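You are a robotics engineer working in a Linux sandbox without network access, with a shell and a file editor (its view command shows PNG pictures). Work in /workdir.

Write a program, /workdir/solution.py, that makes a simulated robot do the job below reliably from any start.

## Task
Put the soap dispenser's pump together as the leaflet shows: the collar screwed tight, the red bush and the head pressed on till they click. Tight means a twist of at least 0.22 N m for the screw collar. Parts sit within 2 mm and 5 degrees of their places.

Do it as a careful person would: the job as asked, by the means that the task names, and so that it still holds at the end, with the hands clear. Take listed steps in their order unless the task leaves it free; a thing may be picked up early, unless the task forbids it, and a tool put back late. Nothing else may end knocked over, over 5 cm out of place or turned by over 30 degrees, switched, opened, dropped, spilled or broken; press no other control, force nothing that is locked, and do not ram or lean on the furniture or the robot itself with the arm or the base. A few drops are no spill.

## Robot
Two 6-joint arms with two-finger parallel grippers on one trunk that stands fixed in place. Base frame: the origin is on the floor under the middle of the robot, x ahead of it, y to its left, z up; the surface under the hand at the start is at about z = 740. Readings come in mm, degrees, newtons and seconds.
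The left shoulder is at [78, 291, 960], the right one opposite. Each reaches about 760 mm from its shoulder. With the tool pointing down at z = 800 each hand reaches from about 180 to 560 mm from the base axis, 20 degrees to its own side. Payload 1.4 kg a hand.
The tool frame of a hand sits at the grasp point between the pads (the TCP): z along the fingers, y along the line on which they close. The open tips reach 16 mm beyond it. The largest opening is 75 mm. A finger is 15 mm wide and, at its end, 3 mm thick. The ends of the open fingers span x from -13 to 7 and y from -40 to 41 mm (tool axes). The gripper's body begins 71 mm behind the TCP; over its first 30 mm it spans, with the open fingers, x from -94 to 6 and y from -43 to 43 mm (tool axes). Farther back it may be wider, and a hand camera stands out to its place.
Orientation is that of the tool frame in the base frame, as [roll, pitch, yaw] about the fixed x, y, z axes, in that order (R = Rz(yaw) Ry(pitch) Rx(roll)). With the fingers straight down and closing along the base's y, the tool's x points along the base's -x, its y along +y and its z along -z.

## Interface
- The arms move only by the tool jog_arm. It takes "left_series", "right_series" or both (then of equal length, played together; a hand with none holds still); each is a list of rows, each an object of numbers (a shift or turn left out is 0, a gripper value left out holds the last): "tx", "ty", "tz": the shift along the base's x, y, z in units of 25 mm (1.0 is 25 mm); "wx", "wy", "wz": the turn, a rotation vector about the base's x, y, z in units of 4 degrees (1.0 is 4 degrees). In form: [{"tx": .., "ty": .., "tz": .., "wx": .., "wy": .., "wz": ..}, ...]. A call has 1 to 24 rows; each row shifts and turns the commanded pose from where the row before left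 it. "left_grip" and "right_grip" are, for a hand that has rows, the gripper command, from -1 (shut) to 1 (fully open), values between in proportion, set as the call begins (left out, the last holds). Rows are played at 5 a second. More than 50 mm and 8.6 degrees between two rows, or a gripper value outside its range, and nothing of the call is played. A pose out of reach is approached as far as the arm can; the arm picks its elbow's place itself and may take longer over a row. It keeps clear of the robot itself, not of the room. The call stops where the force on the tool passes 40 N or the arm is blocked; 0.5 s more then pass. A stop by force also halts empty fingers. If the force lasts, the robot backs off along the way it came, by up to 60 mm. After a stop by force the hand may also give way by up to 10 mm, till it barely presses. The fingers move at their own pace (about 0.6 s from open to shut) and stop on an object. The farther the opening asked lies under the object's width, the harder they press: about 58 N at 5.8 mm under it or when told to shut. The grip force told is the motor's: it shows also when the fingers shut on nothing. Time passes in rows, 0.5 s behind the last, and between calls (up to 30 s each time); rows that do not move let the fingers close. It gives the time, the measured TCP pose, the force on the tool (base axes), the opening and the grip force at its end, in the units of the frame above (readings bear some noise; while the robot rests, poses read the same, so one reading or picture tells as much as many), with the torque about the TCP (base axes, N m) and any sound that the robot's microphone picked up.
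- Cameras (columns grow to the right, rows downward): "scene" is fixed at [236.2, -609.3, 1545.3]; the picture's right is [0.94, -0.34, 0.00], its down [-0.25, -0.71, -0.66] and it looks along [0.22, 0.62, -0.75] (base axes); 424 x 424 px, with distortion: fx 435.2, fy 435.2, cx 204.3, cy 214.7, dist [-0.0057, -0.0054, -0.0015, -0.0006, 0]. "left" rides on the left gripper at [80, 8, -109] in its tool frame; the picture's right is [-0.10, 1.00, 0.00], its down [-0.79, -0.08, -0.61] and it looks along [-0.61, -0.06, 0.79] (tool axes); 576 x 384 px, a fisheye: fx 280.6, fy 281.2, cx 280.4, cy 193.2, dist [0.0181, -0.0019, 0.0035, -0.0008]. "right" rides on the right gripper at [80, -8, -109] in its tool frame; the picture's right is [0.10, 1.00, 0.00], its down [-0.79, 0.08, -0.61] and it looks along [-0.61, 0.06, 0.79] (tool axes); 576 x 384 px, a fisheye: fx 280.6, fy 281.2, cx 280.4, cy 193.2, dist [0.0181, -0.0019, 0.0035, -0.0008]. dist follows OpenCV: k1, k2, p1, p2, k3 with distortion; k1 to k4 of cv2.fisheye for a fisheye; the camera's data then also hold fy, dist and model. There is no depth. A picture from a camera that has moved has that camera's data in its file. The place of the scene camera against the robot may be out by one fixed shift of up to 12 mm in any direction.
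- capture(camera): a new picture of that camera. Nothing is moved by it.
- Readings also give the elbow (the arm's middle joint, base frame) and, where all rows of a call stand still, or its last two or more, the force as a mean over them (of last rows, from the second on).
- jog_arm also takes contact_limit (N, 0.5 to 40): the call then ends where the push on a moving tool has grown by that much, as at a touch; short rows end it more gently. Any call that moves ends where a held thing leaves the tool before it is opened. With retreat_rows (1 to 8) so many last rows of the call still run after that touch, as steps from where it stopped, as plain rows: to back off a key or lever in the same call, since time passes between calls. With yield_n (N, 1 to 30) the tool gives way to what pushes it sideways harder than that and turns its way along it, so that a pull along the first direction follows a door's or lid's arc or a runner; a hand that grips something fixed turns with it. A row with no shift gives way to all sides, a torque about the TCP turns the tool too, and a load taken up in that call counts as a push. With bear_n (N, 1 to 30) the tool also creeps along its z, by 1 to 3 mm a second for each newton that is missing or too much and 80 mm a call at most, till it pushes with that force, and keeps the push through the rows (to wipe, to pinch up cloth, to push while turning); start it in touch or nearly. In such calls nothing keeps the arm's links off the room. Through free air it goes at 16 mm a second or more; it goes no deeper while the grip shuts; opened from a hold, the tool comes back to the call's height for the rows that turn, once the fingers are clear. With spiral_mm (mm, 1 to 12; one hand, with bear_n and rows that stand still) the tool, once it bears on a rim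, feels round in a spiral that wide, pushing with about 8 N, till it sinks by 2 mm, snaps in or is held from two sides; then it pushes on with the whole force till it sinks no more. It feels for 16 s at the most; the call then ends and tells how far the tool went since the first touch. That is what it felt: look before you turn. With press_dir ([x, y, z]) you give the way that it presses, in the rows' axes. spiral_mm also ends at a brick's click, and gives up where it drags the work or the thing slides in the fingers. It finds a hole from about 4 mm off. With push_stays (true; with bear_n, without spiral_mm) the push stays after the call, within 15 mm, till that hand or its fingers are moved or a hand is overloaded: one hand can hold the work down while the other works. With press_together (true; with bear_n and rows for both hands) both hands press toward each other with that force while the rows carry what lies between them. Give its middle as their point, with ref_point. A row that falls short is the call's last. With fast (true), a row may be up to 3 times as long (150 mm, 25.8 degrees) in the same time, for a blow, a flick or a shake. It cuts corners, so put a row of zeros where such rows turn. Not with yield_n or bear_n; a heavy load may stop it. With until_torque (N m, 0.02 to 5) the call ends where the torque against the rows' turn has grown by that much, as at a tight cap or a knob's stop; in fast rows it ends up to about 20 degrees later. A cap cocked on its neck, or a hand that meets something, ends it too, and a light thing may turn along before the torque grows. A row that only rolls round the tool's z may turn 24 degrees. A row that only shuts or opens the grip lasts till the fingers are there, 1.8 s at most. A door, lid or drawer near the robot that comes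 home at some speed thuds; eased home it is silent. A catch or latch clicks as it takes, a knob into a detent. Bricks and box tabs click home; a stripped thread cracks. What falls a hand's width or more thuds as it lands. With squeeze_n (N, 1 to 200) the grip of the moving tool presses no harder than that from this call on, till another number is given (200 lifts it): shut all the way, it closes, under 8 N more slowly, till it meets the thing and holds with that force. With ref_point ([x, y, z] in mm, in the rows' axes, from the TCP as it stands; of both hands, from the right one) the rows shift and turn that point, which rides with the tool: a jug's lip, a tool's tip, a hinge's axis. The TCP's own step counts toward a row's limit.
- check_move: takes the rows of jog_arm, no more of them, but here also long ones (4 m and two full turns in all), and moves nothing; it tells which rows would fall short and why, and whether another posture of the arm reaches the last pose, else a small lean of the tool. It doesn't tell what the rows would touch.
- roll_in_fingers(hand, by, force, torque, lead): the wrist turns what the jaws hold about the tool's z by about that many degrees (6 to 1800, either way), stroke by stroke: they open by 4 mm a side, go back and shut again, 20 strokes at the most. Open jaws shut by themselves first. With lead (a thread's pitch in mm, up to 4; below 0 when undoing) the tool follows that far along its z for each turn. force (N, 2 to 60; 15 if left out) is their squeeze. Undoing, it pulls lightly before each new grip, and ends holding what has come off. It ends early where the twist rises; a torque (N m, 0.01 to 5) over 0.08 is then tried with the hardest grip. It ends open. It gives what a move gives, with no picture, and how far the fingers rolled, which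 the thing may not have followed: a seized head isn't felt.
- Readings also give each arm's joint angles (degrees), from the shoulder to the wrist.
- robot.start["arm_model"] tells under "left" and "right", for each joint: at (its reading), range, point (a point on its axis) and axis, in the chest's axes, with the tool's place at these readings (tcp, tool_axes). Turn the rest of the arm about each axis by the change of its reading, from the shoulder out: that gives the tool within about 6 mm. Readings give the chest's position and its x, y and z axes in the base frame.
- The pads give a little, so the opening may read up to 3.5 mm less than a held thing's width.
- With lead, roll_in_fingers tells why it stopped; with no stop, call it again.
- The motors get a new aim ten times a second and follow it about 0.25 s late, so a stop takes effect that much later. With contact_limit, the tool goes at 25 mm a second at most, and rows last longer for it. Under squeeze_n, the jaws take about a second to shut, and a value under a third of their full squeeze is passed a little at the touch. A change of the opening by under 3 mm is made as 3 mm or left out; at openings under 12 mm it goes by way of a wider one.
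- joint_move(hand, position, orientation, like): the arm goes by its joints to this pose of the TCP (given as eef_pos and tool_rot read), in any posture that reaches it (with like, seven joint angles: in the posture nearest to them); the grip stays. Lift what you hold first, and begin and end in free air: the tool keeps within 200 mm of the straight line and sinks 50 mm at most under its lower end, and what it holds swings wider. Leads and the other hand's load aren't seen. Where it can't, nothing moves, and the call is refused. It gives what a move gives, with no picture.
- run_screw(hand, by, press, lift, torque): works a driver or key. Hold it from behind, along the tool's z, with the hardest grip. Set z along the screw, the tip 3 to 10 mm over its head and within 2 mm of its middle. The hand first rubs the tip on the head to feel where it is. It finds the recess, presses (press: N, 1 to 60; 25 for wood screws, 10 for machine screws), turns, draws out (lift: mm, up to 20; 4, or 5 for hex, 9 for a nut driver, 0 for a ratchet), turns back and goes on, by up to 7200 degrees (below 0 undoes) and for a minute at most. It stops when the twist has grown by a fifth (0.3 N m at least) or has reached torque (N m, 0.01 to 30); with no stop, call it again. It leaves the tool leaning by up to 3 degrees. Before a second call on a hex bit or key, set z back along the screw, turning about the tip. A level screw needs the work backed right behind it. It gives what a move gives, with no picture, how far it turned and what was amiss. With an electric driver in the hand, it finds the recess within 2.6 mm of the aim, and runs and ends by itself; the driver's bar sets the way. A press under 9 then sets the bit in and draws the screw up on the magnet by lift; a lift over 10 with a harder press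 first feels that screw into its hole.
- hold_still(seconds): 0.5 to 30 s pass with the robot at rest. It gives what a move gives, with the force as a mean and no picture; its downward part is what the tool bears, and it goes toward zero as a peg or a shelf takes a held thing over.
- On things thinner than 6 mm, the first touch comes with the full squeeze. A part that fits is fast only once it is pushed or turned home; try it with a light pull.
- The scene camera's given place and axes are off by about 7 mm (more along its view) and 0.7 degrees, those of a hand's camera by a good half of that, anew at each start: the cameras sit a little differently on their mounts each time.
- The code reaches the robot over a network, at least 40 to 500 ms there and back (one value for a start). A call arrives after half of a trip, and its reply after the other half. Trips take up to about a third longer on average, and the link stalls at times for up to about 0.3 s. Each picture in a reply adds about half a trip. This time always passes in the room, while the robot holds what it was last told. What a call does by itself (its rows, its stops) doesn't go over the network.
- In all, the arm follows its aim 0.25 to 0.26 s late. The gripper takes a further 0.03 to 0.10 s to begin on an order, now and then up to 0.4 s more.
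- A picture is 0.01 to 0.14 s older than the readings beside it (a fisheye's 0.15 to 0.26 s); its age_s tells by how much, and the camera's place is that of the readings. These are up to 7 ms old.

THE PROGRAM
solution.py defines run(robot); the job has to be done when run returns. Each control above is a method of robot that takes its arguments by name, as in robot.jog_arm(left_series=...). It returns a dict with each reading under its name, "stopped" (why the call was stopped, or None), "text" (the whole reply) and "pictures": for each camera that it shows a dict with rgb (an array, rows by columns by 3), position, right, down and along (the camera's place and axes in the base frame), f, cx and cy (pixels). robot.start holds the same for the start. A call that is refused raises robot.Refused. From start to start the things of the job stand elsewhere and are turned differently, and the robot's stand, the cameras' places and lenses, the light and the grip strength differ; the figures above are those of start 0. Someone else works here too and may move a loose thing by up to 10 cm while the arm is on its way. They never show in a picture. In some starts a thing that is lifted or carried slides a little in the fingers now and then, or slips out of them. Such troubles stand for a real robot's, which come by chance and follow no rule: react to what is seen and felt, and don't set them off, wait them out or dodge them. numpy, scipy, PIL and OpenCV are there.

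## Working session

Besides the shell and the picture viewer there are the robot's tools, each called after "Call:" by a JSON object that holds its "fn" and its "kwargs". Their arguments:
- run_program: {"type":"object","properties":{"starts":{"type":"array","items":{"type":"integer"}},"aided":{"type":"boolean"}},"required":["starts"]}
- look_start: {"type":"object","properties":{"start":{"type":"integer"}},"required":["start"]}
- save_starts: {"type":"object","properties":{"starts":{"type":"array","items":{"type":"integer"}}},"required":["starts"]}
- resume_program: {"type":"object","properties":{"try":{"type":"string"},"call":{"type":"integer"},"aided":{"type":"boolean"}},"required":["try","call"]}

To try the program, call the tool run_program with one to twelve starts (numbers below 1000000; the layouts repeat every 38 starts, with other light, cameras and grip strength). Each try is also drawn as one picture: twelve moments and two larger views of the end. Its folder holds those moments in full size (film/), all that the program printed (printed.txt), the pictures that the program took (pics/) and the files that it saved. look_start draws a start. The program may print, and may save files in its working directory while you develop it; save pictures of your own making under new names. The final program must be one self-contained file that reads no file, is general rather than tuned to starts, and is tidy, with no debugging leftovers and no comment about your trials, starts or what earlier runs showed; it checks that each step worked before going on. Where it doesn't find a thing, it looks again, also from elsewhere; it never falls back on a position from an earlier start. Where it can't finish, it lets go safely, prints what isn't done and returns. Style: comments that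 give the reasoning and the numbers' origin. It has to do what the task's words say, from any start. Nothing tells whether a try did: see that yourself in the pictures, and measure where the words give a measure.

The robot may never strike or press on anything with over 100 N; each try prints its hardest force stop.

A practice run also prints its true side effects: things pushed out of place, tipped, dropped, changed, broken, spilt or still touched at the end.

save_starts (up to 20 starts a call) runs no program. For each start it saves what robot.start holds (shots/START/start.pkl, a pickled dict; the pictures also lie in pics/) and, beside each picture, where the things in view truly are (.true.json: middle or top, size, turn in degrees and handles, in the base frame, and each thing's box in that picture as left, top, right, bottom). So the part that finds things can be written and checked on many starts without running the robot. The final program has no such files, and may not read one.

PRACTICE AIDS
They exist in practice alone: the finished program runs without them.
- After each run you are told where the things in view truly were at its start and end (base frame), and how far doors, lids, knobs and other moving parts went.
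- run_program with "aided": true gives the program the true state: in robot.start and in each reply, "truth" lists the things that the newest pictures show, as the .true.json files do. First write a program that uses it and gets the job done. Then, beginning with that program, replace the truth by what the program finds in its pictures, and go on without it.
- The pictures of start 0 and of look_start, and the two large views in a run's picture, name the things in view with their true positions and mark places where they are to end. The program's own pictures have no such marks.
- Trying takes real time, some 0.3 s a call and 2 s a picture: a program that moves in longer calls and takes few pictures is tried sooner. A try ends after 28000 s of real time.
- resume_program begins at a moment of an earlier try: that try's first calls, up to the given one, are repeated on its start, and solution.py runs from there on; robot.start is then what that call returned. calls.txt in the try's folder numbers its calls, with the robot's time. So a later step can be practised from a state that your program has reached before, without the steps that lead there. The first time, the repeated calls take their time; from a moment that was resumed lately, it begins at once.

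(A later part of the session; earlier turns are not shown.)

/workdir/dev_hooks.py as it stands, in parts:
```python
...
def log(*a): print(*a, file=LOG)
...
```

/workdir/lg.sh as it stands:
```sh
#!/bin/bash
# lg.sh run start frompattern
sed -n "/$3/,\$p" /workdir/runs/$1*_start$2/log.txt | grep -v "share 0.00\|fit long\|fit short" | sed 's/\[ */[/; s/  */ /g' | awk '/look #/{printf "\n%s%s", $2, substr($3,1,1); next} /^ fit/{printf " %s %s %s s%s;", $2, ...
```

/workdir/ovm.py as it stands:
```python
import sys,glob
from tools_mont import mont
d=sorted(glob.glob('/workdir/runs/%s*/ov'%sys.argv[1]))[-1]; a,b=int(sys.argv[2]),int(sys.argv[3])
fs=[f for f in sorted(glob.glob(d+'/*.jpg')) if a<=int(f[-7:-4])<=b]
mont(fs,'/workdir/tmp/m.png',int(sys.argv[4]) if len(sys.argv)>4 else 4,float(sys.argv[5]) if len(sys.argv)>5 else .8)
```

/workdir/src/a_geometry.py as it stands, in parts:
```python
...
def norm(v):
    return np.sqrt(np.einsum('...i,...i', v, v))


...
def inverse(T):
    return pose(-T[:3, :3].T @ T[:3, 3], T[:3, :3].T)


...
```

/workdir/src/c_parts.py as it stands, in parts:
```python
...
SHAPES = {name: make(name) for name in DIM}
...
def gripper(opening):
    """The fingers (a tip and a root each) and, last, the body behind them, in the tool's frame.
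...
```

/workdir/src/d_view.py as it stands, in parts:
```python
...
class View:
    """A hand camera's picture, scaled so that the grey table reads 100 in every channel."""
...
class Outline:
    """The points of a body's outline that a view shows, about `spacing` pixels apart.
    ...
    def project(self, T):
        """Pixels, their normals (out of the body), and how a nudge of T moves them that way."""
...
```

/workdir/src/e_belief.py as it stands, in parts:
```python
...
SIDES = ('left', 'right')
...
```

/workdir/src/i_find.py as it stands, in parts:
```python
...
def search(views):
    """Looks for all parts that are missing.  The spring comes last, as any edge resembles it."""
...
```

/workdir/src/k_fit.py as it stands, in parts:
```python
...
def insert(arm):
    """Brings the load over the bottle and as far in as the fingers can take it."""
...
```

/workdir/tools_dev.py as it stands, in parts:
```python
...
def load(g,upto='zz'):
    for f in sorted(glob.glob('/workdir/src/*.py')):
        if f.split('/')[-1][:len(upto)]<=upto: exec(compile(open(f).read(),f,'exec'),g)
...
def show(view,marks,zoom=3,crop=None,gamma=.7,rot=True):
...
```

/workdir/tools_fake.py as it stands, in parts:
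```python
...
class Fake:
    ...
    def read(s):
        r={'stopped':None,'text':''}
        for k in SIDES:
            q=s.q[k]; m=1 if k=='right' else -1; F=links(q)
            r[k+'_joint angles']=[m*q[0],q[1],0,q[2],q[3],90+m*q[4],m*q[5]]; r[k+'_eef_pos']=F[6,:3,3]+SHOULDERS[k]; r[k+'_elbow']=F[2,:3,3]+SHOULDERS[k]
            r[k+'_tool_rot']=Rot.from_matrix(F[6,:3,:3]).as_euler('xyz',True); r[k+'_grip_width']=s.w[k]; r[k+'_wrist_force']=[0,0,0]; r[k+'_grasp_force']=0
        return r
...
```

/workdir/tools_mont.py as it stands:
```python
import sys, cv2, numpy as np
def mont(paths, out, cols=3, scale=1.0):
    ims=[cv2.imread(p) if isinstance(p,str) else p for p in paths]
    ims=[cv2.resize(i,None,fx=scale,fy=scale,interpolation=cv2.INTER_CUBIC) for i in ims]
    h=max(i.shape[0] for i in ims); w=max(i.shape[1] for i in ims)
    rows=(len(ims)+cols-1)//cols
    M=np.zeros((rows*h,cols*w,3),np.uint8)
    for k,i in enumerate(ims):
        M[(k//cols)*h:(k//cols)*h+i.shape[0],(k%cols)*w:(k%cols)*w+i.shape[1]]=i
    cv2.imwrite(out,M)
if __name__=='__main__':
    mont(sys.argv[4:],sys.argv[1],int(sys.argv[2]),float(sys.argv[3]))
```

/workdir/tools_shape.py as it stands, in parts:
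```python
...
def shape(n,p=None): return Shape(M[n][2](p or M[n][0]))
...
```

```bash
cd /workdir && ./lg.sh 049 13 "CHECKPOINT spring" 210 | head -90
```

```text
CHECKPOINT spring call 262 real 491 cpu 103
#101r bottle 18 0.96 s0.5;
#102r
 try spring [541.19 -231.31 740. ] 0.38 0.0 -> 0.0 1.03 0.37
 locate spring 2 1.03
#102r spring 89 0.88 s1.0;
 spring belief [540.91 -229.69 758. ] tilt 0.0 sd [1.34 1.07 0.48] truth [557.0, -221.0, 758.0] 0 [740.0, 776.0]
grasp spring right cost 3.2 opening 31 pitch 25
#103r spring 78 1.08 s0.7;
#104r spring 88 0.89 s1.6;
#105r spring 97 1.05 s1.3;
 at grip True [-0.58 0.04 -0.12 -0.48 0.65 -0.25]
 shut 15.6 14.5
#106r spring 96 1.31 s1.1;
 in hand spring lean 25 tips 21.9 opening 15.6 [16.08 -0.26 35.17]
#107l bottle 88 0.97 s0.7;
#108l spring 53 1.25 s1.7;
#109r spring 97 1.44 s1.5;
 in hand spring lean 25 tips 22.5 opening 15.6 [15.58 0.04 35.92]
#110l spring 49 0.82 s1.0; barrel 138 0.97 s2.2;
#111r spring 98 0.80 s2.0; barrel 157 0.84 s0.7;
#112l spring 39 1.08 s0.4; barrel 114 0.91 s0.8;
#113r spring 92 0.80 s1.0; barrel 193 0.91 s3.5;
 lined up True [0.47 0.59 4.45] tilt 0.4
 dipped [-0.36 -0.15 -0.63] [-4.3 -3.7 -1. ]
 dipped [1.35 -0.27 -3.26] [-0.2 0. -0.5]
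 lower [0.95 -0.43 4.53] [3. 2.5 1.5]
 lower [0.97 -0.19 3.51] [ 0.1 -0.3 2.5]
 lower [1.25 -0.66 3.72] [-0.1 1.1 2.1]
TROUBLE ('spring',) the spring is stuck
#114r spring 98 0.51 s0.5; spring* 75 0.40 s1.9;
 ! 307 jog_arm stopped in row 19 (right hand): the held thing left the tool; the commanded pose is now the measured one | stopped in row 19 (right hand): the held thing left the tool; the commanded pose is now 
TROUBLE ('spring',) stopped in row 19 (right hand): the held thing left the tool
 lost spring 0.0
#115l bottle 90 0.05 s1.6; bottle* 141 0.02 s6.7;
#116r
#117l bottle 223 0.26 s0.8; bottle* 176 0.24 s4.5;
TROUBLE ('spring',) the bottle is not where it was
CHECKPOINT bottle call 316 real 568 cpu 109
#118l
#119l
 try bottle [412.54 61.04 769.85] 0.35 87.0 -> 90.0 0.95 0.54
 locate bottle 2 0.95
#120r
#121r
 try bottle [414.05 62.61 769.85] 0.22 87.0 -> 91.0 0.88 0.50
 try bottle [411.2 63.21 769.85] 0.15 87.0 -> 91.0 0.88 0.50
 locate bottle 2 0.88
#121r bottle 427 0.88 s0.4;
 bottle belief [437.12 -5. 770.56] tilt 91.0 sd [2.35 1.8 1.04] truth [453.0, 3.0, 769.0] 90 [732.0, 806.0]
station [370. 50.] 54.83279976705771 4.525244283201927
grasp bottle right cost 8.1 opening 46 pitch 45
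#122r bottle 278 0.95 s2.3;
#123r bottle 262 0.95 s0.9;
#124r bottle 282 0.97 s1.4;
 at grip True [-0.32 0.21 0.92 -0.01 -0.1 -0.06]
 shut 32.0 32.8
#125r bottle 290 0.86 s1.8;
 in hand bottle lean 43 tips 126.9 opening 31.6 [92.08 -0.02 109.31]
#126r bottle 265 0.92 s1.4;
#127r bottle 264 0.88 s1.2;
 down [370.65 50.77 742.52] tilt 1 [-0.4 -1.9 1.9]
#128l
#129l
 try bottle [375.55 55.45 740. ] 0.42 0.0 -> 0.0 0.98 0.51
 locate bottle 2 0.98
#129l bottle 412 0.54 s1.6; bottle* 412 0.59 s1.3;
 bottle belief [373.97 54.18 811.01] tilt 0.0 sd [2. 2. 0.49] truth [387.0, 61.0, 811.0] 0 [740.0, 882.0]
station [373.97 54.18] 9.53016048343924 4.29147337084164
#130l bottle 412 0.56 s1.6; bottle* 413 0.57 s1.3;
#131r bottle 188 0.99 s1.0;
#132l bottle 211 1.00 s1.1;
#133l
 seated spring [False, None] [ 0.53 0.27 137.8 ] tilt 0.0
#134l barrel 165 0.09 s1.5; barrel* 150 0.10 s2.1; bottle 114 1.17 s1.9;
 peer spring 0.03 13.876174 15.307701 15.522171
SEATED spring False
 bottle belief [372.81 53.86 811. ] tilt 0.0 sd [0.85 0.86 0.44] truth [387.0, 61.0, 811.0] 0 [740.0, 882.0]
#135l bottle 221 0.92 s1.1;
#136l bottle 191 0.95 s1.1;
#137l bottle 172 1.03 s1.2;
#138l bottle 230 1.02 s0.3;
#139l bottle 264 1.02 s1.7;
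#140l bottle 239 1.00 s1.1;
#141r bottle 170 0.99 s1.0;
#142r bottle 13 1.01 s0.5;
#143r bottle 57 0.74 s0.6; bottle* 51 0.92 s0.7;
#144r bottle 143 0.99 s1.9;
#145r bottle 233 1.01 s0.4;
```

```bash
cd /workdir && python3 ovm.py 049_start13 106 119 5 0.75 && grep -n "" runs/049_start13/calls.txt | sed -n 288,312p | cut -c1-160
```

```text
288:288 486.7 s capture
289:289 488.1 s jog_arm
290:290 488.3 s capture
291:291 488.8 s capture
292:292 490.2 s jog_arm
293:293 491.3 s jog_arm
294:294 492.4 s jog_arm
295:295 493.6 s jog_arm
296:296 494.7 s jog_arm
297:297 500.2 s jog_arm
298:298 501.5 s jog_arm
299:299 507.0 s jog_arm
300:300 508.4 s jog_arm
301:301 514.0 s jog_arm
302:302 515.0 s jog_arm
303:303 516.3 s jog_arm
304:304 517.7 s jog_arm
305:305 519.9 s jog_arm
306:306 520.1 s capture
307:307 525.4 s jog_arm
308:308 526.7 s jog_arm
309:309 528.0 s jog_arm
310:310 528.3 s capture
311:311 528.7 s capture
312:312 531.9 s jog_arm
```

View /workdir/tmp/m.png

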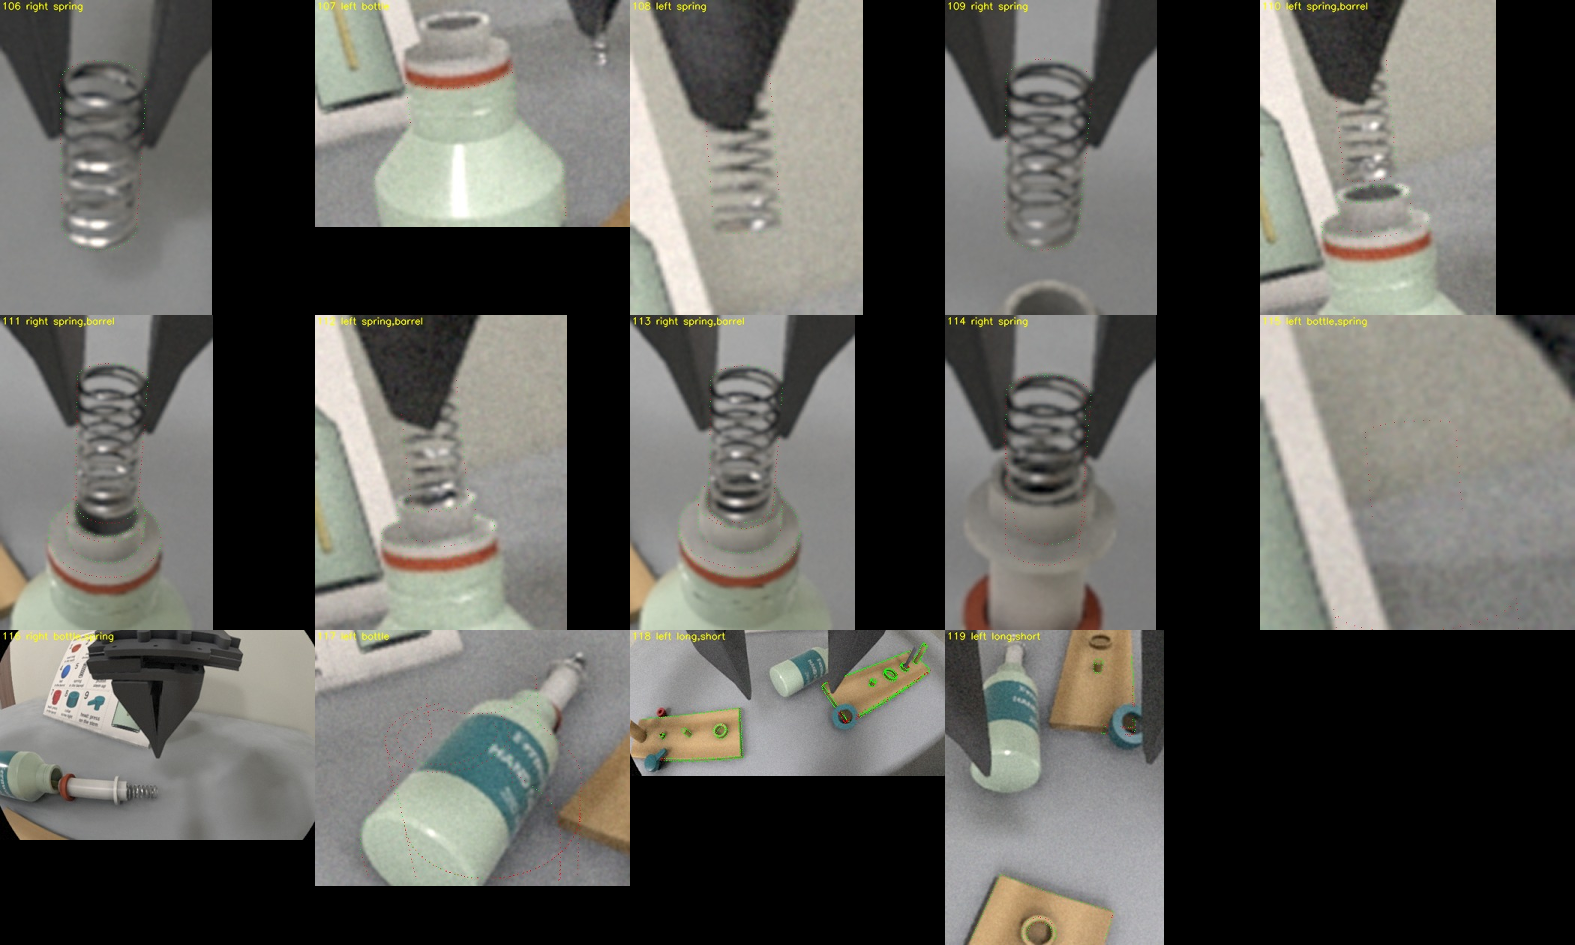

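```bash
cd /workdir && for s in 10 19; do echo == $s; grep -B14 -A12 "is stuck" runs/049_start$s/log.txt | grep -v "fit \|look #" | sed 's/  */ /g' | cut -c1-130; done; echo; for d in runs/04[689]_start*; do echo -n "${d##*/} "; sed -n '/CHECKPOINT spring/,/CHECKPOINT piston/p' $d/log.txt | grep "dipped\|lower" | sed 's/\[ */[/g; s/  */ /g' | awk '{printf "%s %s %s %s | ", substr($1,1,1),$2,$3,$4}'; echo; done | grep "|" | cut -c1-200
```

```text
== 10
 lined up True [0.69 0.78 3.85] tilt 1.2
 dipped [-0.65 -0.5 -6.52] [-1.8 -1. -0.4]
 lower [0.65 0.14 3.65] [2.5 1.2 4.1]
 lower [1.66 0.25 8.53] [-0.6 0.4 5.7]
 lower [1.26 1.41 8.52] [ 0.3 -0.2 7. ]
TROUBLE ('piston',) the piston is stuck
 in hand piston lean 13 tips 62.6 opening 8.4 [11.71 0.59 78.35]
 in hand piston lean 14 tips 63.7 opening 8.4 [11.37 0.55 79.65]
== 19
 lined up True [ 0.09 -0.2 4.95] tilt 0.2
 dipped [ 1.79 -1.56 1.49] [-4.9 3.3 -0.7]
 dipped [ 6.75 -5.51 0.9 ] [-1.4 0.5 1.2]
 dipped [ 5.24 -3.43 -0.93] [-0.8 0.4 1.7]
 dipped [ 2.96 -1.37 -5.41] [-0.3 -0.3 0.1]
 lower [ 3.08 -3.15 2.25] [ 2.6 -3.4 2.4]
 lower [ 5.67 -5.25 5.24] [ 2.9 -3.1 2.9]
 lower [ 4.75 -4.6 6.01] [ 0.5 -0.7 2.3]
 lower [ 3.84 -3.78 3.56] [ 3.2 -1.4 1.1]
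TROUBLE ('bush',) the bush is stuck

046_start0 d [-0.69 -0.58 -6.51] | l [-1.37 -1.24 -2.15] | l [-0.42 -0.28 -1.29] | 
046_start1 d [-0.39 0.41 -4.33] | l [0.44 0.86 -2.28] | l [-0.05 0.39 0.16] | 
046_start22 d [-0.35 0.42 -4.08] | l [-0.83 0.09 -2.38] | l [-1.48 0.17 -0.39] | 
046_start6 d [-0.38 -0.17 -1.4 | d [-0.79 -0.92 -5.3 | l [-0.45 -1.3 -2.87] | l [0.14 -0.52 0.29] | 
046_start8 d [0.03 -0.55 -4.78] | l [1.19 -0.82 -1.59] | l [-0.28 -0.69 0.77] | 
048_start14 d [0.06 -0.08 -5.25] | l [-0.89 -0.27 -1.68] | l [-0.06 0.52 1.98] | 
048_start21 d [1.73 1.3 0.97] | d [4.56 4.15 1.05] | d [7.4 3.95 0.91] | d [7.37 4.22 0.92] | d [-1. -1. -5.93] | l [-1.17 -1.69 -2. | l [-1.02 -0.68 -0.29] | 
048_start25 d [-0.47 0.29 -3.99] | l [-0.42 0.43 -2.37] | l [-0.12 0.02 0.87] | 
049_start10 d [-0.39 -0.48 -5.83] | l [0.17 -0.88 -1.14] | l [0.17 -0.36 0.48] | 
049_start11 d [-0.05 0.19 -1.9 | d [0.31 -0.33 -6.22] | l [-1.09 -1.32 -2.89] | l [0.17 -0.16 -0.06] | 
049_start13 d [-0.36 -0.15 -0.63] | d [1.35 -0.27 -3.26] | l [0.95 -0.43 4.53] | l [0.97 -0.19 3.51] | l [1.25 -0.66 3.72] | 
049_start19 d [0.07 -0.52 -3.67] | l [-1.09 0.04 -3.35] | l [-0.49 0.2 0. | 
049_start3 d [-0.09 -0.5 -3.73] | l [-0.15 -0.25 -2.44] | l [0.17 0.37 1.55] | 
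049_start5 d [-0.13 -0.49 -6.31] | l [0.47 -0.72 -2.35] | l [-0.1 -0.78 0.31] | 
049_start7 d [-0.01 -0.52 -4.43] | l [0.34 -1.47 -1.48] | l [-0.36 -1.15 0.37] | 
049_start8 d [-0.5 -0.89 -5.12] | l [0.64 -1.29 -1.68] | l [0.66 -1.25 0.43] | 
```

```bash
cd /workdir && ./lg.sh 049 5 "CHECKPOINT bush" 190 | sed '/CHECKPOINT collar/q' | grep -v "^#[0-9]*[lr] bottle [0-9]* [0-9.]* s[0-9.]*;$" | head -120
```

```text
CHECKPOINT bush call 318 real 564 cpu 108
#126l bottle 195 0.44 s1.0; bottle* 195 0.45 s0.8;
#127l bottle 232 0.31 s1.8; bottle* 228 0.33 s0.5;
 try bush [386.03 35.79 740. ] 0.57 0.0 -> 0.0 0.93 0.57
 try bush [388.04 27.86 746.32] 0.42 60.0 -> 65.0 0.76 0.44
 locate bush 2 0.93
#127l bush 148 0.91 s0.8;
 bush belief [385.3 35.22 747.61] tilt 0.0 sd [0.83 0.8 0.45] truth [388.0, 34.0, 747.0] 0 [740.0, 755.0]
grasp bush left cost 2.2 opening 35 pitch 15
#128l bush 116 0.93 s1.1; bottle 384 0.26 s2.0; bottle* 387 0.35 s0.9;
#129l bush 132 0.94 s1.7; bottle 351 0.34 s1.4; bottle* 348 0.42 s0.7;
#130l bush 141 0.90 s0.9;
 at grip True [-0.99 0.14 -0.31 0.03 0.41 0.77]
 shut 20.0 29.2
#131l bush 125 0.90 s0.8;
 in hand bush lean 15 tips 6.6 opening 20.0 [3.91 0.02 22.85]
#133r bush 48 0.73 s1.2; bush* 46 0.74 s0.5;
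#134l bush 123 0.75 s1.4; bush* 122 0.77 s0.4;
 in hand bush lean 16 tips 6.7 opening 20.0 [3.91 -0.04 22.93]
#135r bush 43 0.68 s0.4; bush* 43 0.65 s0.2; piston 69 0.91 s0.8;
#136l bush 122 0.81 s1.0; piston 86 0.73 s2.2; piston* 86 0.78 s1.0;
#137r bush 42 0.67 s0.9; bush* 43 0.65 s0.3; piston 67 0.87 s0.7;
#138l bush 123 0.83 s1.8; piston 80 0.72 s1.8; piston* 81 0.74 s1.0;
 lined up True [0.03 -0.38 3.25] tilt 0.4
 dipped [-0.32 -0.09 -2.77] [-1.6 1.8 0. ]
 dipped [0.58 -0.85 -6.06] [ 1.2 0.4 -0.7]
 lower [-0. 0.62 -1.94] [ 1.6 -2. 0.3]
 lower [-0.21 -0. -0.56] [ 1.9 -1.4 0.9]
 lower [0.56 0.28 -0.97] [-0.5 1.5 0.7]
 in hand bush lean 16 tips 6.6 opening 20.0 [4.06 -0.03 22.78]
#139r bush 42 0.35 s3.5; bush* 32 0.72 s2.7; barrel 131 0.88 s2.2;
#140l bush 103 0.59 s1.9; bush* 66 0.70 s3.8; barrel 201 0.91 s1.1;
#141r bush 62 0.21 s2.2; bush* 36 0.69 s4.1; barrel 99 0.42 s2.0; barrel* 130 0.86 s3.5;
#142l bush 68 0.63 s2.0; bush* 65 0.58 s2.2; barrel 216 0.90 s3.1;
 lined up True [0.51 -0.75 4.26] tilt 0.4
 dipped [1.04 -0.85 2.14] [-4.2 4.3 -0.4]
 dipped [2.75 -2.58 0.78] [ 1. -0.2 1.6]
 dipped [1.68 -0.8 -2.58] [-0.3 0.6 -0.3]
 in [1.68 -0.8 -0.58] [-0.3 0.6 -0.3]
#143r bush 70 0.07 s2.1; bush* 37 0.77 s5.6;
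 press 4 [0.32 -0.28 2.03] [310.86 -14.42 894.34] [ 0.02 -0. 0.4 -0.89 0.01 0.06]
 press 8 [-0.9 1.37 2.07] [312.27 -14.2 888.55] [-0.07 0.5 0.89 -1.67 -0.43 0.18]
 press 12 [0.6 -0.64 5.54] [314.15 -15.73 883.7 ] [-0.13 0.79 1.47 -2.84 -0.64 0.15]
 press 16 [1.66 -1.92 8.2 ] [318.14 -19.61 882.16] [-0.12 0.97 1.44 -4. -0.72 0.24]
 press 20 [0.55 -0.15 12.19] [318.75 -20.54 881.21] [-0.19 1.22 1.22 -4.08 -0.76 0.36]
 press 25 [-0.06 0.18 16.56] [319.93 -20.74 880.09] [-0.25 1.53 0.95 -4.02 -1.1 0.28]
 press 30 [0.66 -0.65 20.68] [319.38 -18.73 877.94] [-0.16 1.71 1.17 -3.92 -1.35 0.31]
TROUBLE ('bush',) a straight move leaves the reach of the arm
#145r bottle 77 0.87 s2.1; bush 71 0.11 s3.2; bush* 74 0.40 s3.9;
 seated bush [False, False] [ -3.76 1.04 153.27] tilt 0.2
SEATED bush False
 bottle belief [311.31 -13.27 812.06] tilt 0.2 sd [0.74 0.74 0.23] truth [313.0, -13.0, 812.0] 1 [740.0, 884.0]
#147l
#150l bottle 202 0.70 s1.4; bottle* 198 0.87 s0.6;
 try bush [306.12 124.75 755.65] 0.02 30.0 -> 30.0 0.00 0.00
 try bush [309.76 129.43 746.32] 0.03 60.0 -> 60.0 0.00 0.00
 try bush [300.5 123.75 762.6 ] 0.02 90.0 -> 90.0 0.00 0.00
 try bush [298.74 127.68 768.68] 0.02 120.0 -> 120.0 0.00 0.00
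 search bush 0.00 [0. 0. 0.] 0.0
#159l
#161l
#167r
 try bush [288. 117.25 740. ] 0.07 0.0 -> 0.0 0.00 0.00
 try bush [286.12 124. 743.65] 0.07 30.0 -> 30.0 0.00 0.00
 try bush [281. 124.57 746.32] 0.09 60.0 -> 60.0 0.00 0.00
 try bush [278. 126.25 750.6 ] 0.08 90.0 -> 90.0 0.00 0.00
 try bush [285.99 111.07 756.68] 0.09 120.0 -> 120.0 0.00 0.00
 try bush [289.88 115.75 758.29] 0.07 150.0 -> 150.0 0.00 0.00
 search bush 0.00 [0. 0. 0.] 0.0
 try bush [306.5 135.75 740. ] 0.02 0.0 -> 0.0 0.00 0.00
 try bush [302.75 142.75 743.65] 0.02 30.0 -> 30.0 0.00 0.00
 try bush [305.01 136.68 758.32] 0.03 60.0 -> 60.0 0.00 0.00
 try bush [299.25 124. 762.6 ] 0.03 90.0 -> 90.0 0.00 0.00
 try bush [313. 137.5 756.68] 0.02 120.0 -> 120.0 0.00 0.00
 try bush [295.75 132.25 770.29] 0.02 150.0 -> 150.0 0.00 0.00
 try bush [306.5 134. 755. ] 0.02 180.0 -> 180.0 0.00 0.00
 search bush 0.00 [0. 0. 0.] 0.0
#183l
#185l
 try bush [307.25 112.5 740. ] 0.03 0.0 -> 0.0 0.00 0.00
 try bush [310.88 117.5 743.65] 0.03 30.0 -> 30.0 0.00 0.00
 try bush [316. 116.32 746.32] 0.03 60.0 -> 60.0 0.00 0.00
 try bush [303.75 125.25 762.6 ] 0.03 90.0 -> 90.0 0.00 0.00
 try bush [300.25 116.32 756.68] 0.03 120.0 -> 120.0 0.00 0.00
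 try bush [303.62 115.75 758.29] 0.03 150.0 -> 150.0 0.00 0.00
 try bush [305.5 112.5 767. ] 0.03 180.0 -> 180.0 0.00 0.00
 try bush [282.5 -503. 740. ] 0.03 0.0 -> 0.0 0.05 0.02
 try bush [296.62 -502.75 743.65] 0.03 30.0 -> 30.0 0.00 0.00
 try bush [282.38 -502.75 758.29] 0.03 150.0 -> 135.0 0.08 0.03
 search bush 0.08 [284.57 -503.72 757.98] 135.0
#195l
#197l
#198l bottle 62 0.64 s0.5; bottle* 66 0.60 s0.5;
#201r
#203r
#204r bottle 81 0.72 s0.6; bottle* 83 0.84 s1.5;
 try bush [307.62 107.25 755.65] 0.09 30.0 -> 30.0 0.00 0.00
 try bush [312.75 109.57 758.32] 0.10 60.0 -> 60.0 0.00 0.00
 try bush [309.5 114. 762.6] 0.11 90.0 -> 90.0 0.00 0.00
 try bush [298.75 98.43 768.68] 0.09 120.0 -> 120.0 0.00 0.00
 try bush [307.62 100.75 770.29] 0.12 150.0 -> 150.0 0.00 0.00
 try bush [291. 111.75 740. ] 0.10 0.0 -> 0.0 0.00 0.00
 try bush [289. 106.5 755.65] 0.12 30.0 -> 30.0 0.00 0.00
 try bush [284. 117.32 746.32] 0.13 60.0 -> 60.0 0.00 0.00
 try bush [285.5 121.75 750.6 ] 0.11 90.0 -> 90.0 0.00 0.00
 try bush [294.76 102.07 756.68] 0.10 120.0 -> 120.0 0.00 0.00
 try bush [287.38 108.5 758.29] 0.11 150.0 -> 150.0 0.00 0.00
 try bush [289.25 106.5 767. ] 0.11 180.0 -> 180.0 0.00 0.00
 search bush 0.00 [0. 0. 0.] 0.0
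TROUBLE ('bush',) the bush is not to be found
#207r bottle 238 0.82 s0.5; bush 58 0.93 s3.6;
 seated bush [None, True] [ -2.54 0.02 154.22] tilt 1.7
SEATED bush False
 bush belief [307.66 -13.09 902.93] tilt 1.7 sd [0.93 0.98 1.13] truth [311.0, -14.0, 901.0] 0 [893.0, 908.0]
 bottle belief [309.31 -13.1 812.19] tilt 0.5 sd [0.86 0.91 0.27] truth [312.0, -14.0, 811.0] 0 [740.0, 882.0]
grasp bush right cost 2.0 opening 35 pitch 15
#208r bush 89 0.92 s1.4; bottle 336 0.88 s1.0;
#209r bush 98 0.91 s1.2; bottle 346 0.94 s1.0;
#210r bush 107 0.92 s1.0;
```

```bash
cd /workdir && python3 ovm.py 049_start5 131 146 5 0.75; ./lg.sh 049 5 "#207" 190 | sed '/CHECKPOINT collar/q' | head -40
```

```text
#207r bottle 238 0.82 s0.5; bush 58 0.93 s3.6;
 seated bush [None, True] [ -2.54 0.02 154.22] tilt 1.7
SEATED bush False
 bush belief [307.66 -13.09 902.93] tilt 1.7 sd [0.93 0.98 1.13] truth [311.0, -14.0, 901.0] 0 [893.0, 908.0]
 bottle belief [309.31 -13.1 812.19] tilt 0.5 sd [0.86 0.91 0.27] truth [312.0, -14.0, 811.0] 0 [740.0, 882.0]
grasp bush right cost 2.0 opening 35 pitch 15
#208r bush 89 0.92 s1.4; bottle 336 0.88 s1.0;
#209r bush 98 0.91 s1.2; bottle 346 0.94 s1.0;
#210r bush 107 0.92 s1.0;
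 at grip True [-0.17 0.23 -0.47 0.24 0.32 0.38]
 shut 20.4 29.6
 press 4 [-1.06 -0.98 3.24] [307.61 -13.85 894.69] [-0.06 0.08 0.03 0.01 -0.02 -0.01]
 press 8 [0.58 0.59 7.64] [307.44 -14.05 893.84] [-0.08 0.1 0.19 -0.13 -0.01 -0.03]
 ! 537 jog_arm None | heard: snap
 press 12 [-0.28 0.53 10.21] [306.94 -14.65 892.43] [-0.11 0.21 0.35 -0.19 0.04 0. ]
#211l bottle 154 0.95 s0.2;
#212r bottle 313 0.92 s1.4; bush 85 0.97 s3.5;
 seated bush [None, True] [ -2.47 -0.05 153.83] tilt 2.1
SEATED bush True
 bush belief [307.52 -13.51 902.56] tilt 2.1 sd [0.85 0.92 1. ] truth [311.0, -14.0, 900.0] 0 [892.0, 907.0]
 bottle belief [309.22 -13.3 812.21] tilt 0.4 sd [0.79 0.81 0.26] truth [312.0, -14.0, 811.0] 0 [740.0, 882.0]
CHECKPOINT collar call 542 real 865 cpu 155
```

View /workdir/tmp/m.png

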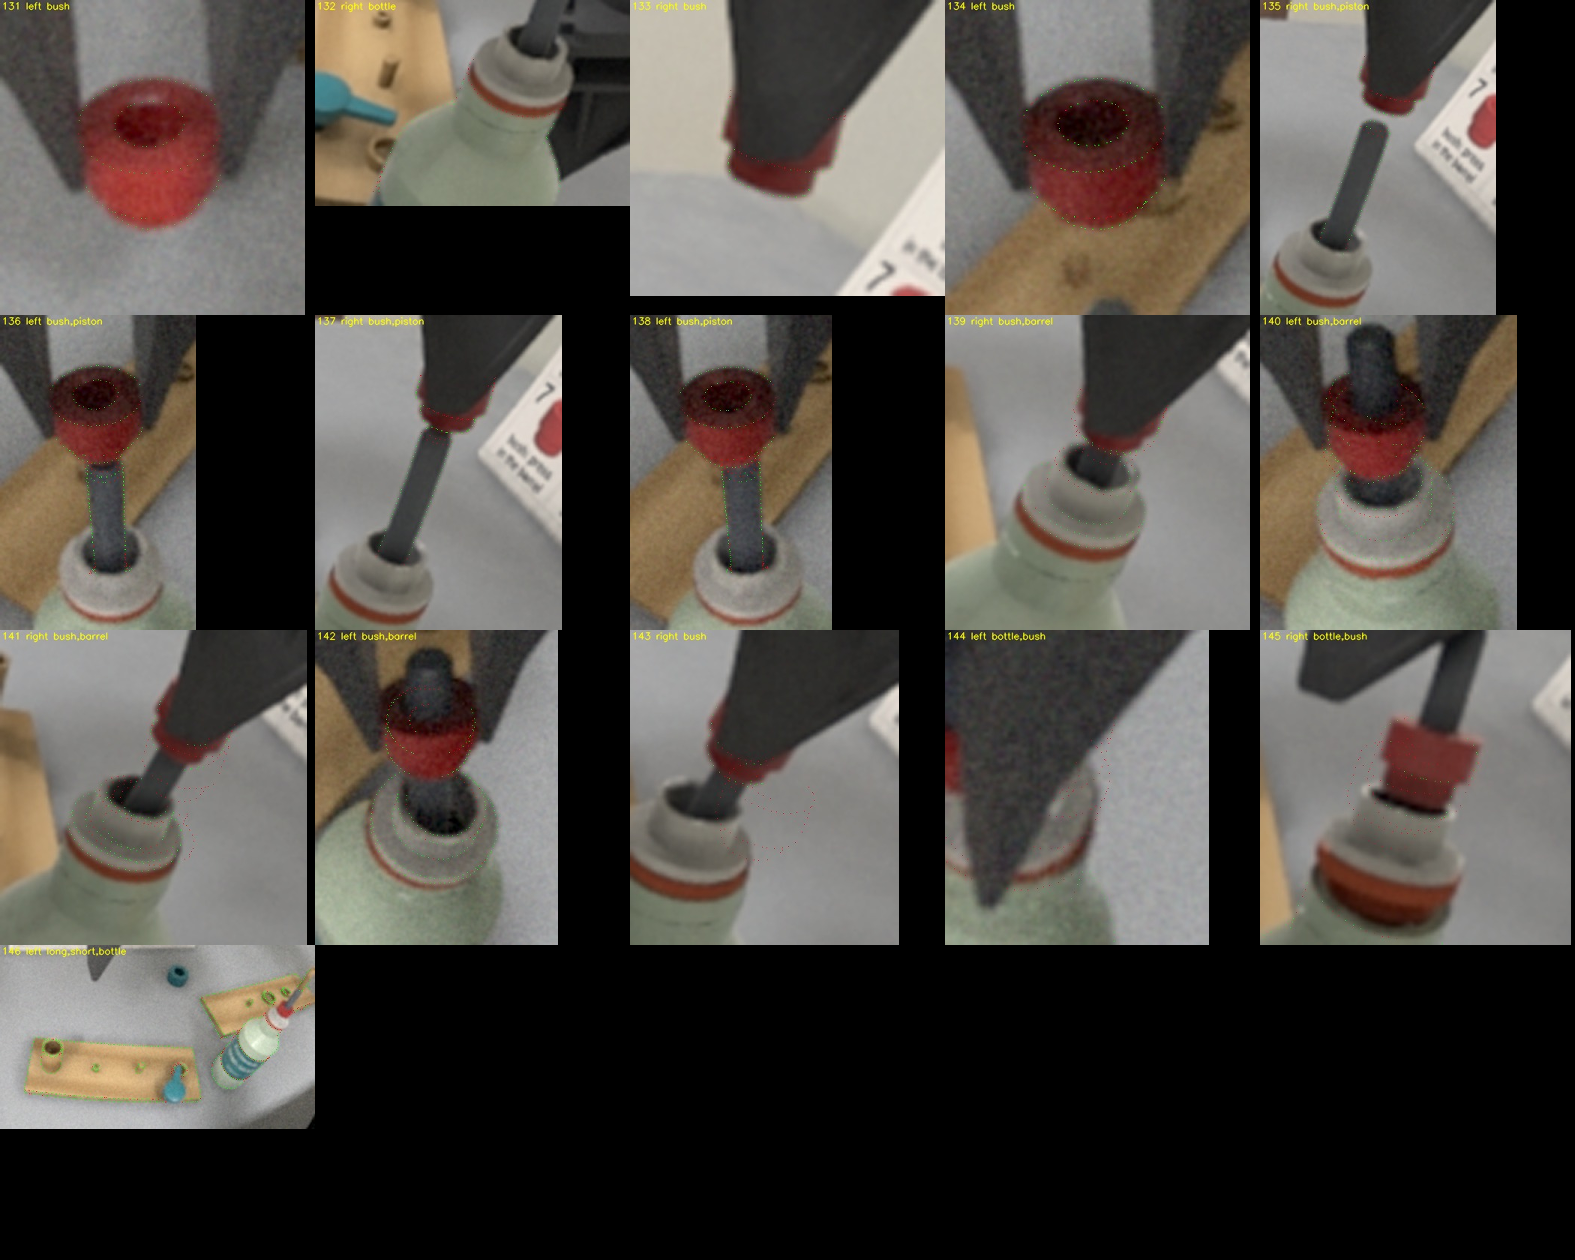

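```bash
cd /workdir && cat ovm.py; ls runs/049_start5/pics | head -3; ls runs/049_start5/pics | wc -l; cat > tmp/z1.py <<'E'
import sys,pickle,glob,cv2,json,numpy as np
sys.path.insert(0,'/workdir')
import tools_dev; tools_dev.load(globals())
run=sys.argv[1]; out=[]
pics=sorted(glob.glob('/workdir/runs/%s/pics/*.png'%run)); print(pics[:5])
E
python3 tmp/z1.py 049_start5; cat tools_dev.py | head -30; cat tmp/cache.py | head -40
```

```text
import sys,glob
from tools_mont import mont
d=sorted(glob.glob('/workdir/runs/%s*/ov'%sys.argv[1]))[-1]; a,b=int(sys.argv[2]),int(sys.argv[3])
fs=[f for f in sorted(glob.glob(d+'/*.jpg')) if a<=int(f[-7:-4])<=b]
mont(fs,'/workdir/tmp/m.png',int(sys.argv[4]) if len(sys.argv)>4 else 4,float(sys.argv[5]) if len(sys.argv)>5 else .8)
000_left.json
000_left.png
000_right.json
526
['/workdir/runs/049_start5/pics/000_left.png', '/workdir/runs/049_start5/pics/000_right.png', '/workdir/runs/049_start5/pics/000_scene.png', '/workdir/runs/049_start5/pics/004_left.png', '/workdir/runs/049_start5/pics/006_left.png']
import sys, glob, types, pickle, numpy as np, cv2
def source(upto='zz'):
    return ''.join(open(f).read() for f in sorted(glob.glob('/workdir/src/*.py')) if f.split('/')[-1][:len(upto)]<=upto)
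def load(g,upto='zz'):
    for f in sorted(glob.glob('/workdir/src/*.py')):
        if f.split('/')[-1][:len(upto)]<=upto: exec(compile(open(f).read(),f,'exec'),g)
np.set_printoptions(suppress=True,linewidth=200,precision=2)
NAMES={'soap dispenser':'bottle','seal ring':'ring','pump barrel':'barrel','dip tube':'tube','valve ball':'ball','pump spring':'spring','pump piston':'piston','guide bush':'bush','screw collar':'collar','pump head':'head','leaflet':'leaflet'}
def tname(t): return NAMES.get(t['name']) or {320:'long',256:'short'}.get(int(t['size'][0]),t['name'])
HEIGHT=dict(bottle=142,ring=10,barrel=80,tube=70,ball=12,spring=36,piston=67,bush=15,collar=23,head=26,long=74,short=62,leaflet=265)
def tpose(t):
    "upright things only"
    a=np.radians(t['yaw']); T=np.eye(4); T[:2,:2]=[[np.cos(a),-np.sin(a)],[np.sin(a),np.cos(a)]]
    T[:3,3]=[*t['centre'][:2],t['foot_top_z'][0]]
    if tname(t)=='head': T[:3,3]+=T[:3,1]*13; T[:3,:2]=np.c_[-T[:3,1],T[:3,0]]
    if tname(t)=='barrel': T[:3,3]-=T[:3,0]*1
    return T
def campose(pic):
    U,_,V=np.linalg.svd(np.c_[pic['right'],pic['down'],pic['along']]); T=np.eye(4); T[:3,:3]=U@V; T[:3,3]=pic['position']; return T
def show(view,marks,zoom=3,crop=None,gamma=.7,rot=True):
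    "marks: list of (pixels,colour)"
    im=(255*np.clip(view.rgb[:,:,::-1]/220,0,1)**gamma).astype(np.uint8); lo=np.zeros(2,int)
    if crop is not None:
        U=np.vstack([m[0] for m in marks]); lo=np.maximum(U.min(0)-crop,0).astype(int); hi=(U.max(0)+crop).astype(int); im=im[lo[1]:hi[1],lo[0]:hi[0]]
    if zoom>20: zoom=max(1,zoom/max(im.shape[:2]))
    im=cv2.resize(im,None,fx=zoom,fy=zoom,interpolation=cv2.INTER_CUBIC)
    for U,c in marks:
        for u in (U-lo+.5)*zoom-.5: cv2.circle(im,(int(round(u[0])),int(round(u[1]))),1 if zoom>2.5 else 0,c,-1)
    return cv2.rotate(im,cv2.ROTATE_180) if rot else im
def grey_of(pic,View):
"caches the calibrated belief of each tape"
import sys; sys.path.insert(0,'/workdir')
import tools_dev; from tools_dev import *; tools_dev.load(globals()); exec(open('/workdir/tools_fake.py').read()); exec(open('/workdir/tools_rec.py').read())
import os
from tools_mont import mont
TAPES=[d for d in sorted(glob.glob('/workdir/runs/0[34][90]_start*')) if '030_' not in d]
def world(d):
    global log
    robot,b,arms=tape_world(d); views=[]; it=frames_of(robot,arms); rest=[]; f='/workdir/tmp/cal_%s.pkl'%d.split('/')[-1]; T={}
    for a,v,tag,t in it:
        if tag in('start','survey'):
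            views.append(v); T=t
            if not os.path.exists(f): learn_mount(a,v)
        else: v.tag=tag; v.truth=t; rest.append(v)
    if not os.path.exists(f):
        l=log; log=lambda *a:0
        find_boards(arms,views); b.put('leaflet',find_leaflet(views),spread(5,25,.1,.1,.1,2)); log=l; pickle.dump((b.values,b.cov,b.frames),open(f,'wb'))
    b.values,b.cov,b.frames=pickle.load(open(f,'rb'))
    return robot,b,arms,views,rest,T
def draw(view,name,T,size=150):
    o=Outline(view,SHAPES[name],inverse(camera_of(view))@T,bodies_in(view,SHAPES),3)
    if o.count<3: return np.zeros((size,size,3),np.uint8)
    return show(view,[(o.project(inverse(camera_of(view))@T)[0],(0,255,0))],size,crop=14)
```

```bash
cd /workdir && cat > tmp/z1.py <<'E'
"z1.py run name N... : picture N with the outline of name as believed before (red) and after (green) the look"
import sys,pickle,glob,cv2,json,re,numpy as np
sys.path.insert(0,'/workdir')
import tools_dev; from tools_dev import show; tools_dev.load(globals())
from PIL import Image
def shot(run,n):
    L=open('/workdir/runs/%s/log.txt'%run).read(); m=re.search(r'look #%d (\w+) call (\d+)'%n,L)
    f='/workdir/runs/%s/pics/%03d_%s'%(run,int(m[2]),m[1]); d=pickle.load(open('/workdir/runs/%s/ov/%03d.pkl'%(run,n),'rb'))
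    pic=json.load(open(f+'.json')); pic['rgb']=np.array(Image.open(f+'.png').convert('RGB'))
    return View(pic,d['grey']),d
if __name__=='__main__':
    run,name=sys.argv[1:3]; ims=[]
    for n in map(int,sys.argv[3:]):
        v,d=shot(run,n); p=pickle.load(open('/workdir/runs/%s/ov/%03d.pkl'%(run,n-1),'rb')); back=inverse(d['camera'])
        side=min(SIDES,key=lambda s:norm(p['tools'][s][0][:3,3]-p['things'][name][:3,3]))
        before=d['tools'][side][0]@inverse(p['tools'][side][0])@p['things'][name]
        hands=[(gripper(o),back@T) for T,o in d['tools'].values()]; marks=[]
        for T,c in ((before,(255,0,255)),(d['things'][name],(0,255,0))):
            o=Outline(v,SHAPES[name],back@T,hands,1.5); marks.append((o.project(back@T)[0],c))
        im=show(v,marks,520,crop=22); ims.append(cv2.copyMakeBorder(im,0,524-im.shape[0],0,524-im.shape[1],0))
    cv2.imwrite('/workdir/tmp/m.png',np.vstack([np.hstack((ims+[0*ims[0]]*3)[k:k+3]) for k in range(0,len(ims),3)]))
E
python3 tmp/z1.py 049_start5 bush 137 139 140
```

```text
Traceback (most recent call last):
  File "/workdir/tmp/z1.py", line 14, in <module>
    v,d=shot(run,n); p=pickle.load(open('/workdir/runs/%s/ov/%03d.pkl'%(run,n-1),'rb')); back=inverse(d['camera'])
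        ~~~~^^^^^^^
  File "/workdir/tmp/z1.py", line 9, in shot
    pic=json.load(open(f+'.json')); pic['rgb']=np.array(Image.open(f+'.png').convert('RGB'))
                  ~~~~^^^^^^^^^^^
FileNotFoundError: [Errno 2] No such file or directory: '/workdir/runs/049_start5/pics/345_right.json'
```

View /workdir/tmp/m.png

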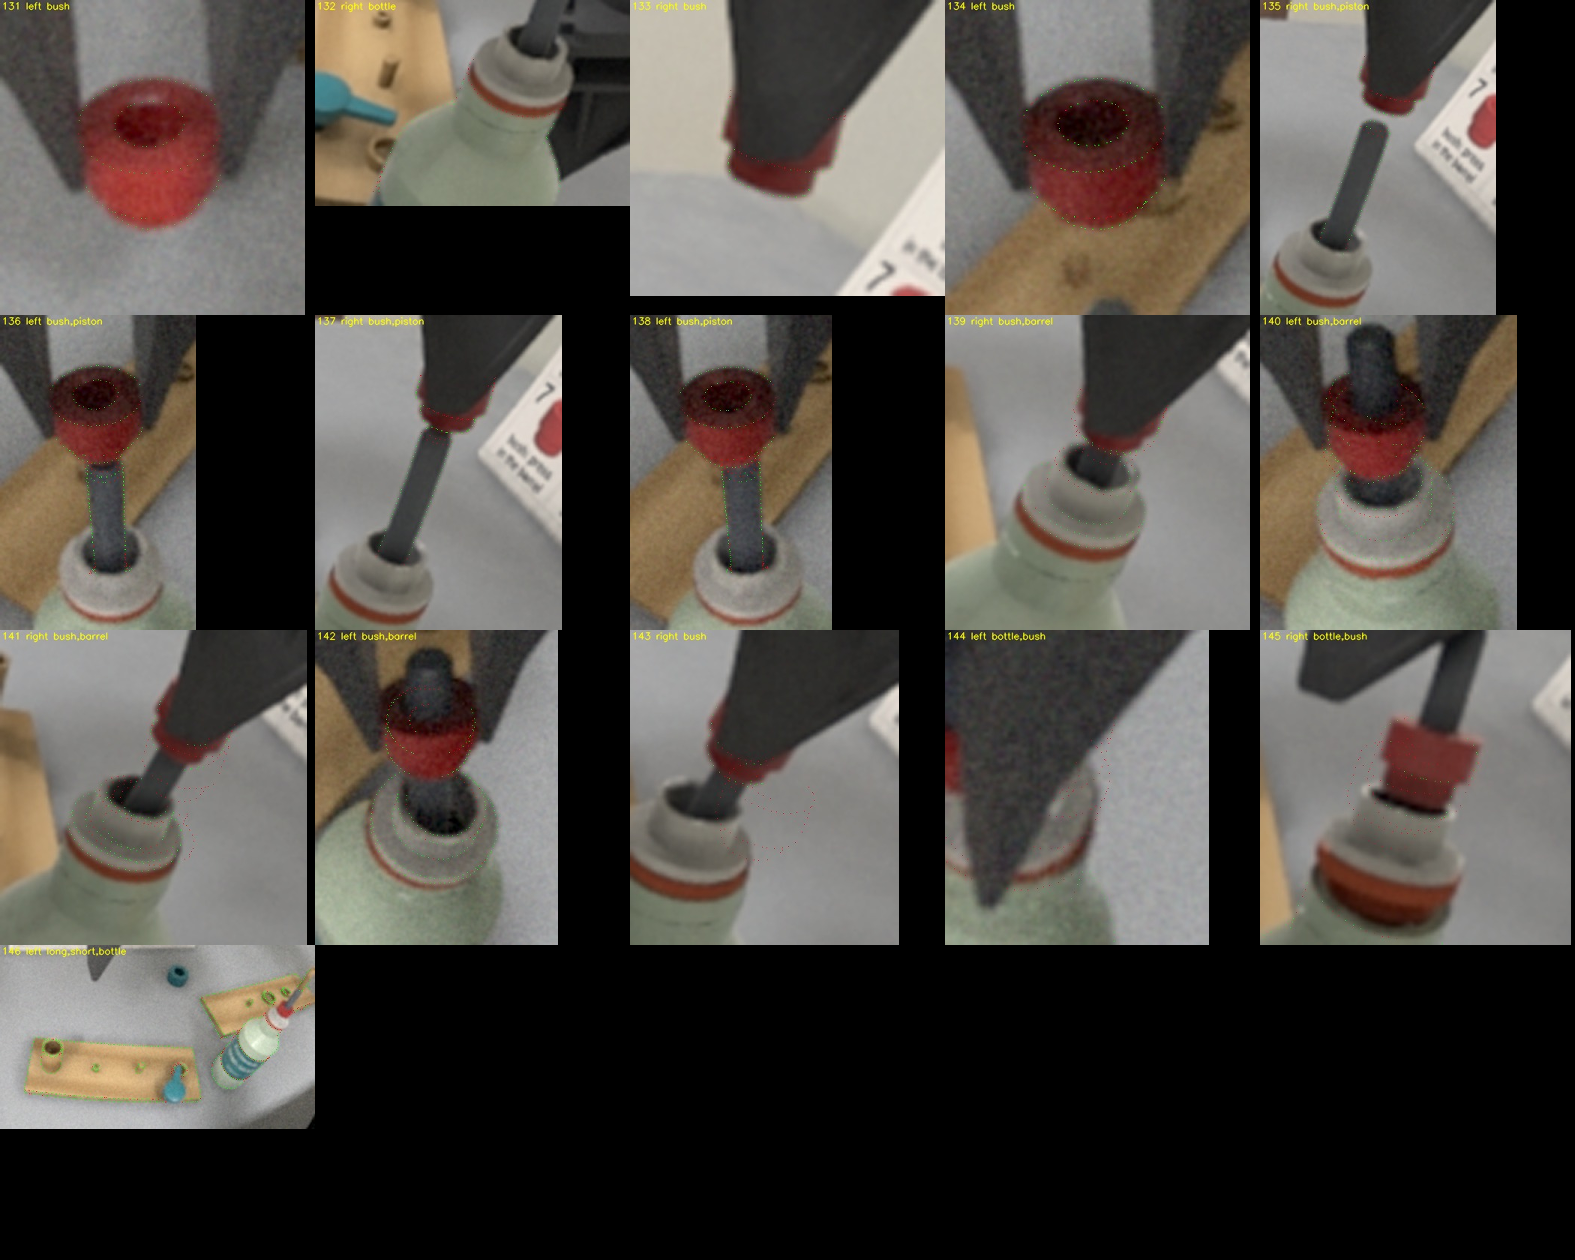

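```bash
cd /workdir && ls runs/049_start5/pics | grep png | sed -n '1,8p;135,142p' | tr '\n' ' '; grep "look #13[5-9]" runs/049_start5/log.txt; sed -n 1,12p runs/049_start5/calls.txt
```

```text
000_left.png 000_right.png 000_scene.png 004_left.png 006_left.png 009_left.png 011_left.png 014_left.png 379_right.png 381_right.png 382_left.png 384_right.png 385_left.png 387_right.png 388_left.png 399_right.png    look #135 right call 342
   look #136 left call 343
   look #137 right call 345
   look #138 left call 346
   look #139 right call 357
1 2.4 s jog_arm
2 5.1 s jog_arm
3 5.4 s capture
4 8.0 s jog_arm
5 8.3 s capture
6 12.3 s jog_arm
7 12.7 s capture
8 15.6 s jog_arm
9 16.0 s capture
10 18.3 s jog_arm
11 18.6 s capture
12 20.8 s jog_arm
```

```bash
cd /workdir && python3 - <<'E'
s=open('tmp/z1.py').read()
s=s.replace("""f='/workdir/runs/%s/pics/%03d_%s'%(run,int(m[2]),m[1]);""","""f=sorted(glob.glob('/workdir/runs/%s/pics/*.png'%run),key=lambda f:int(f.split('/')[-1].split('_')[0]))[n+2][:-4];""")
open('tmp/z1.py','w').write(s)
E
python3 tmp/z1.py 049_start5 bush 137 139 140 && echo ok
```

```text
ok
```

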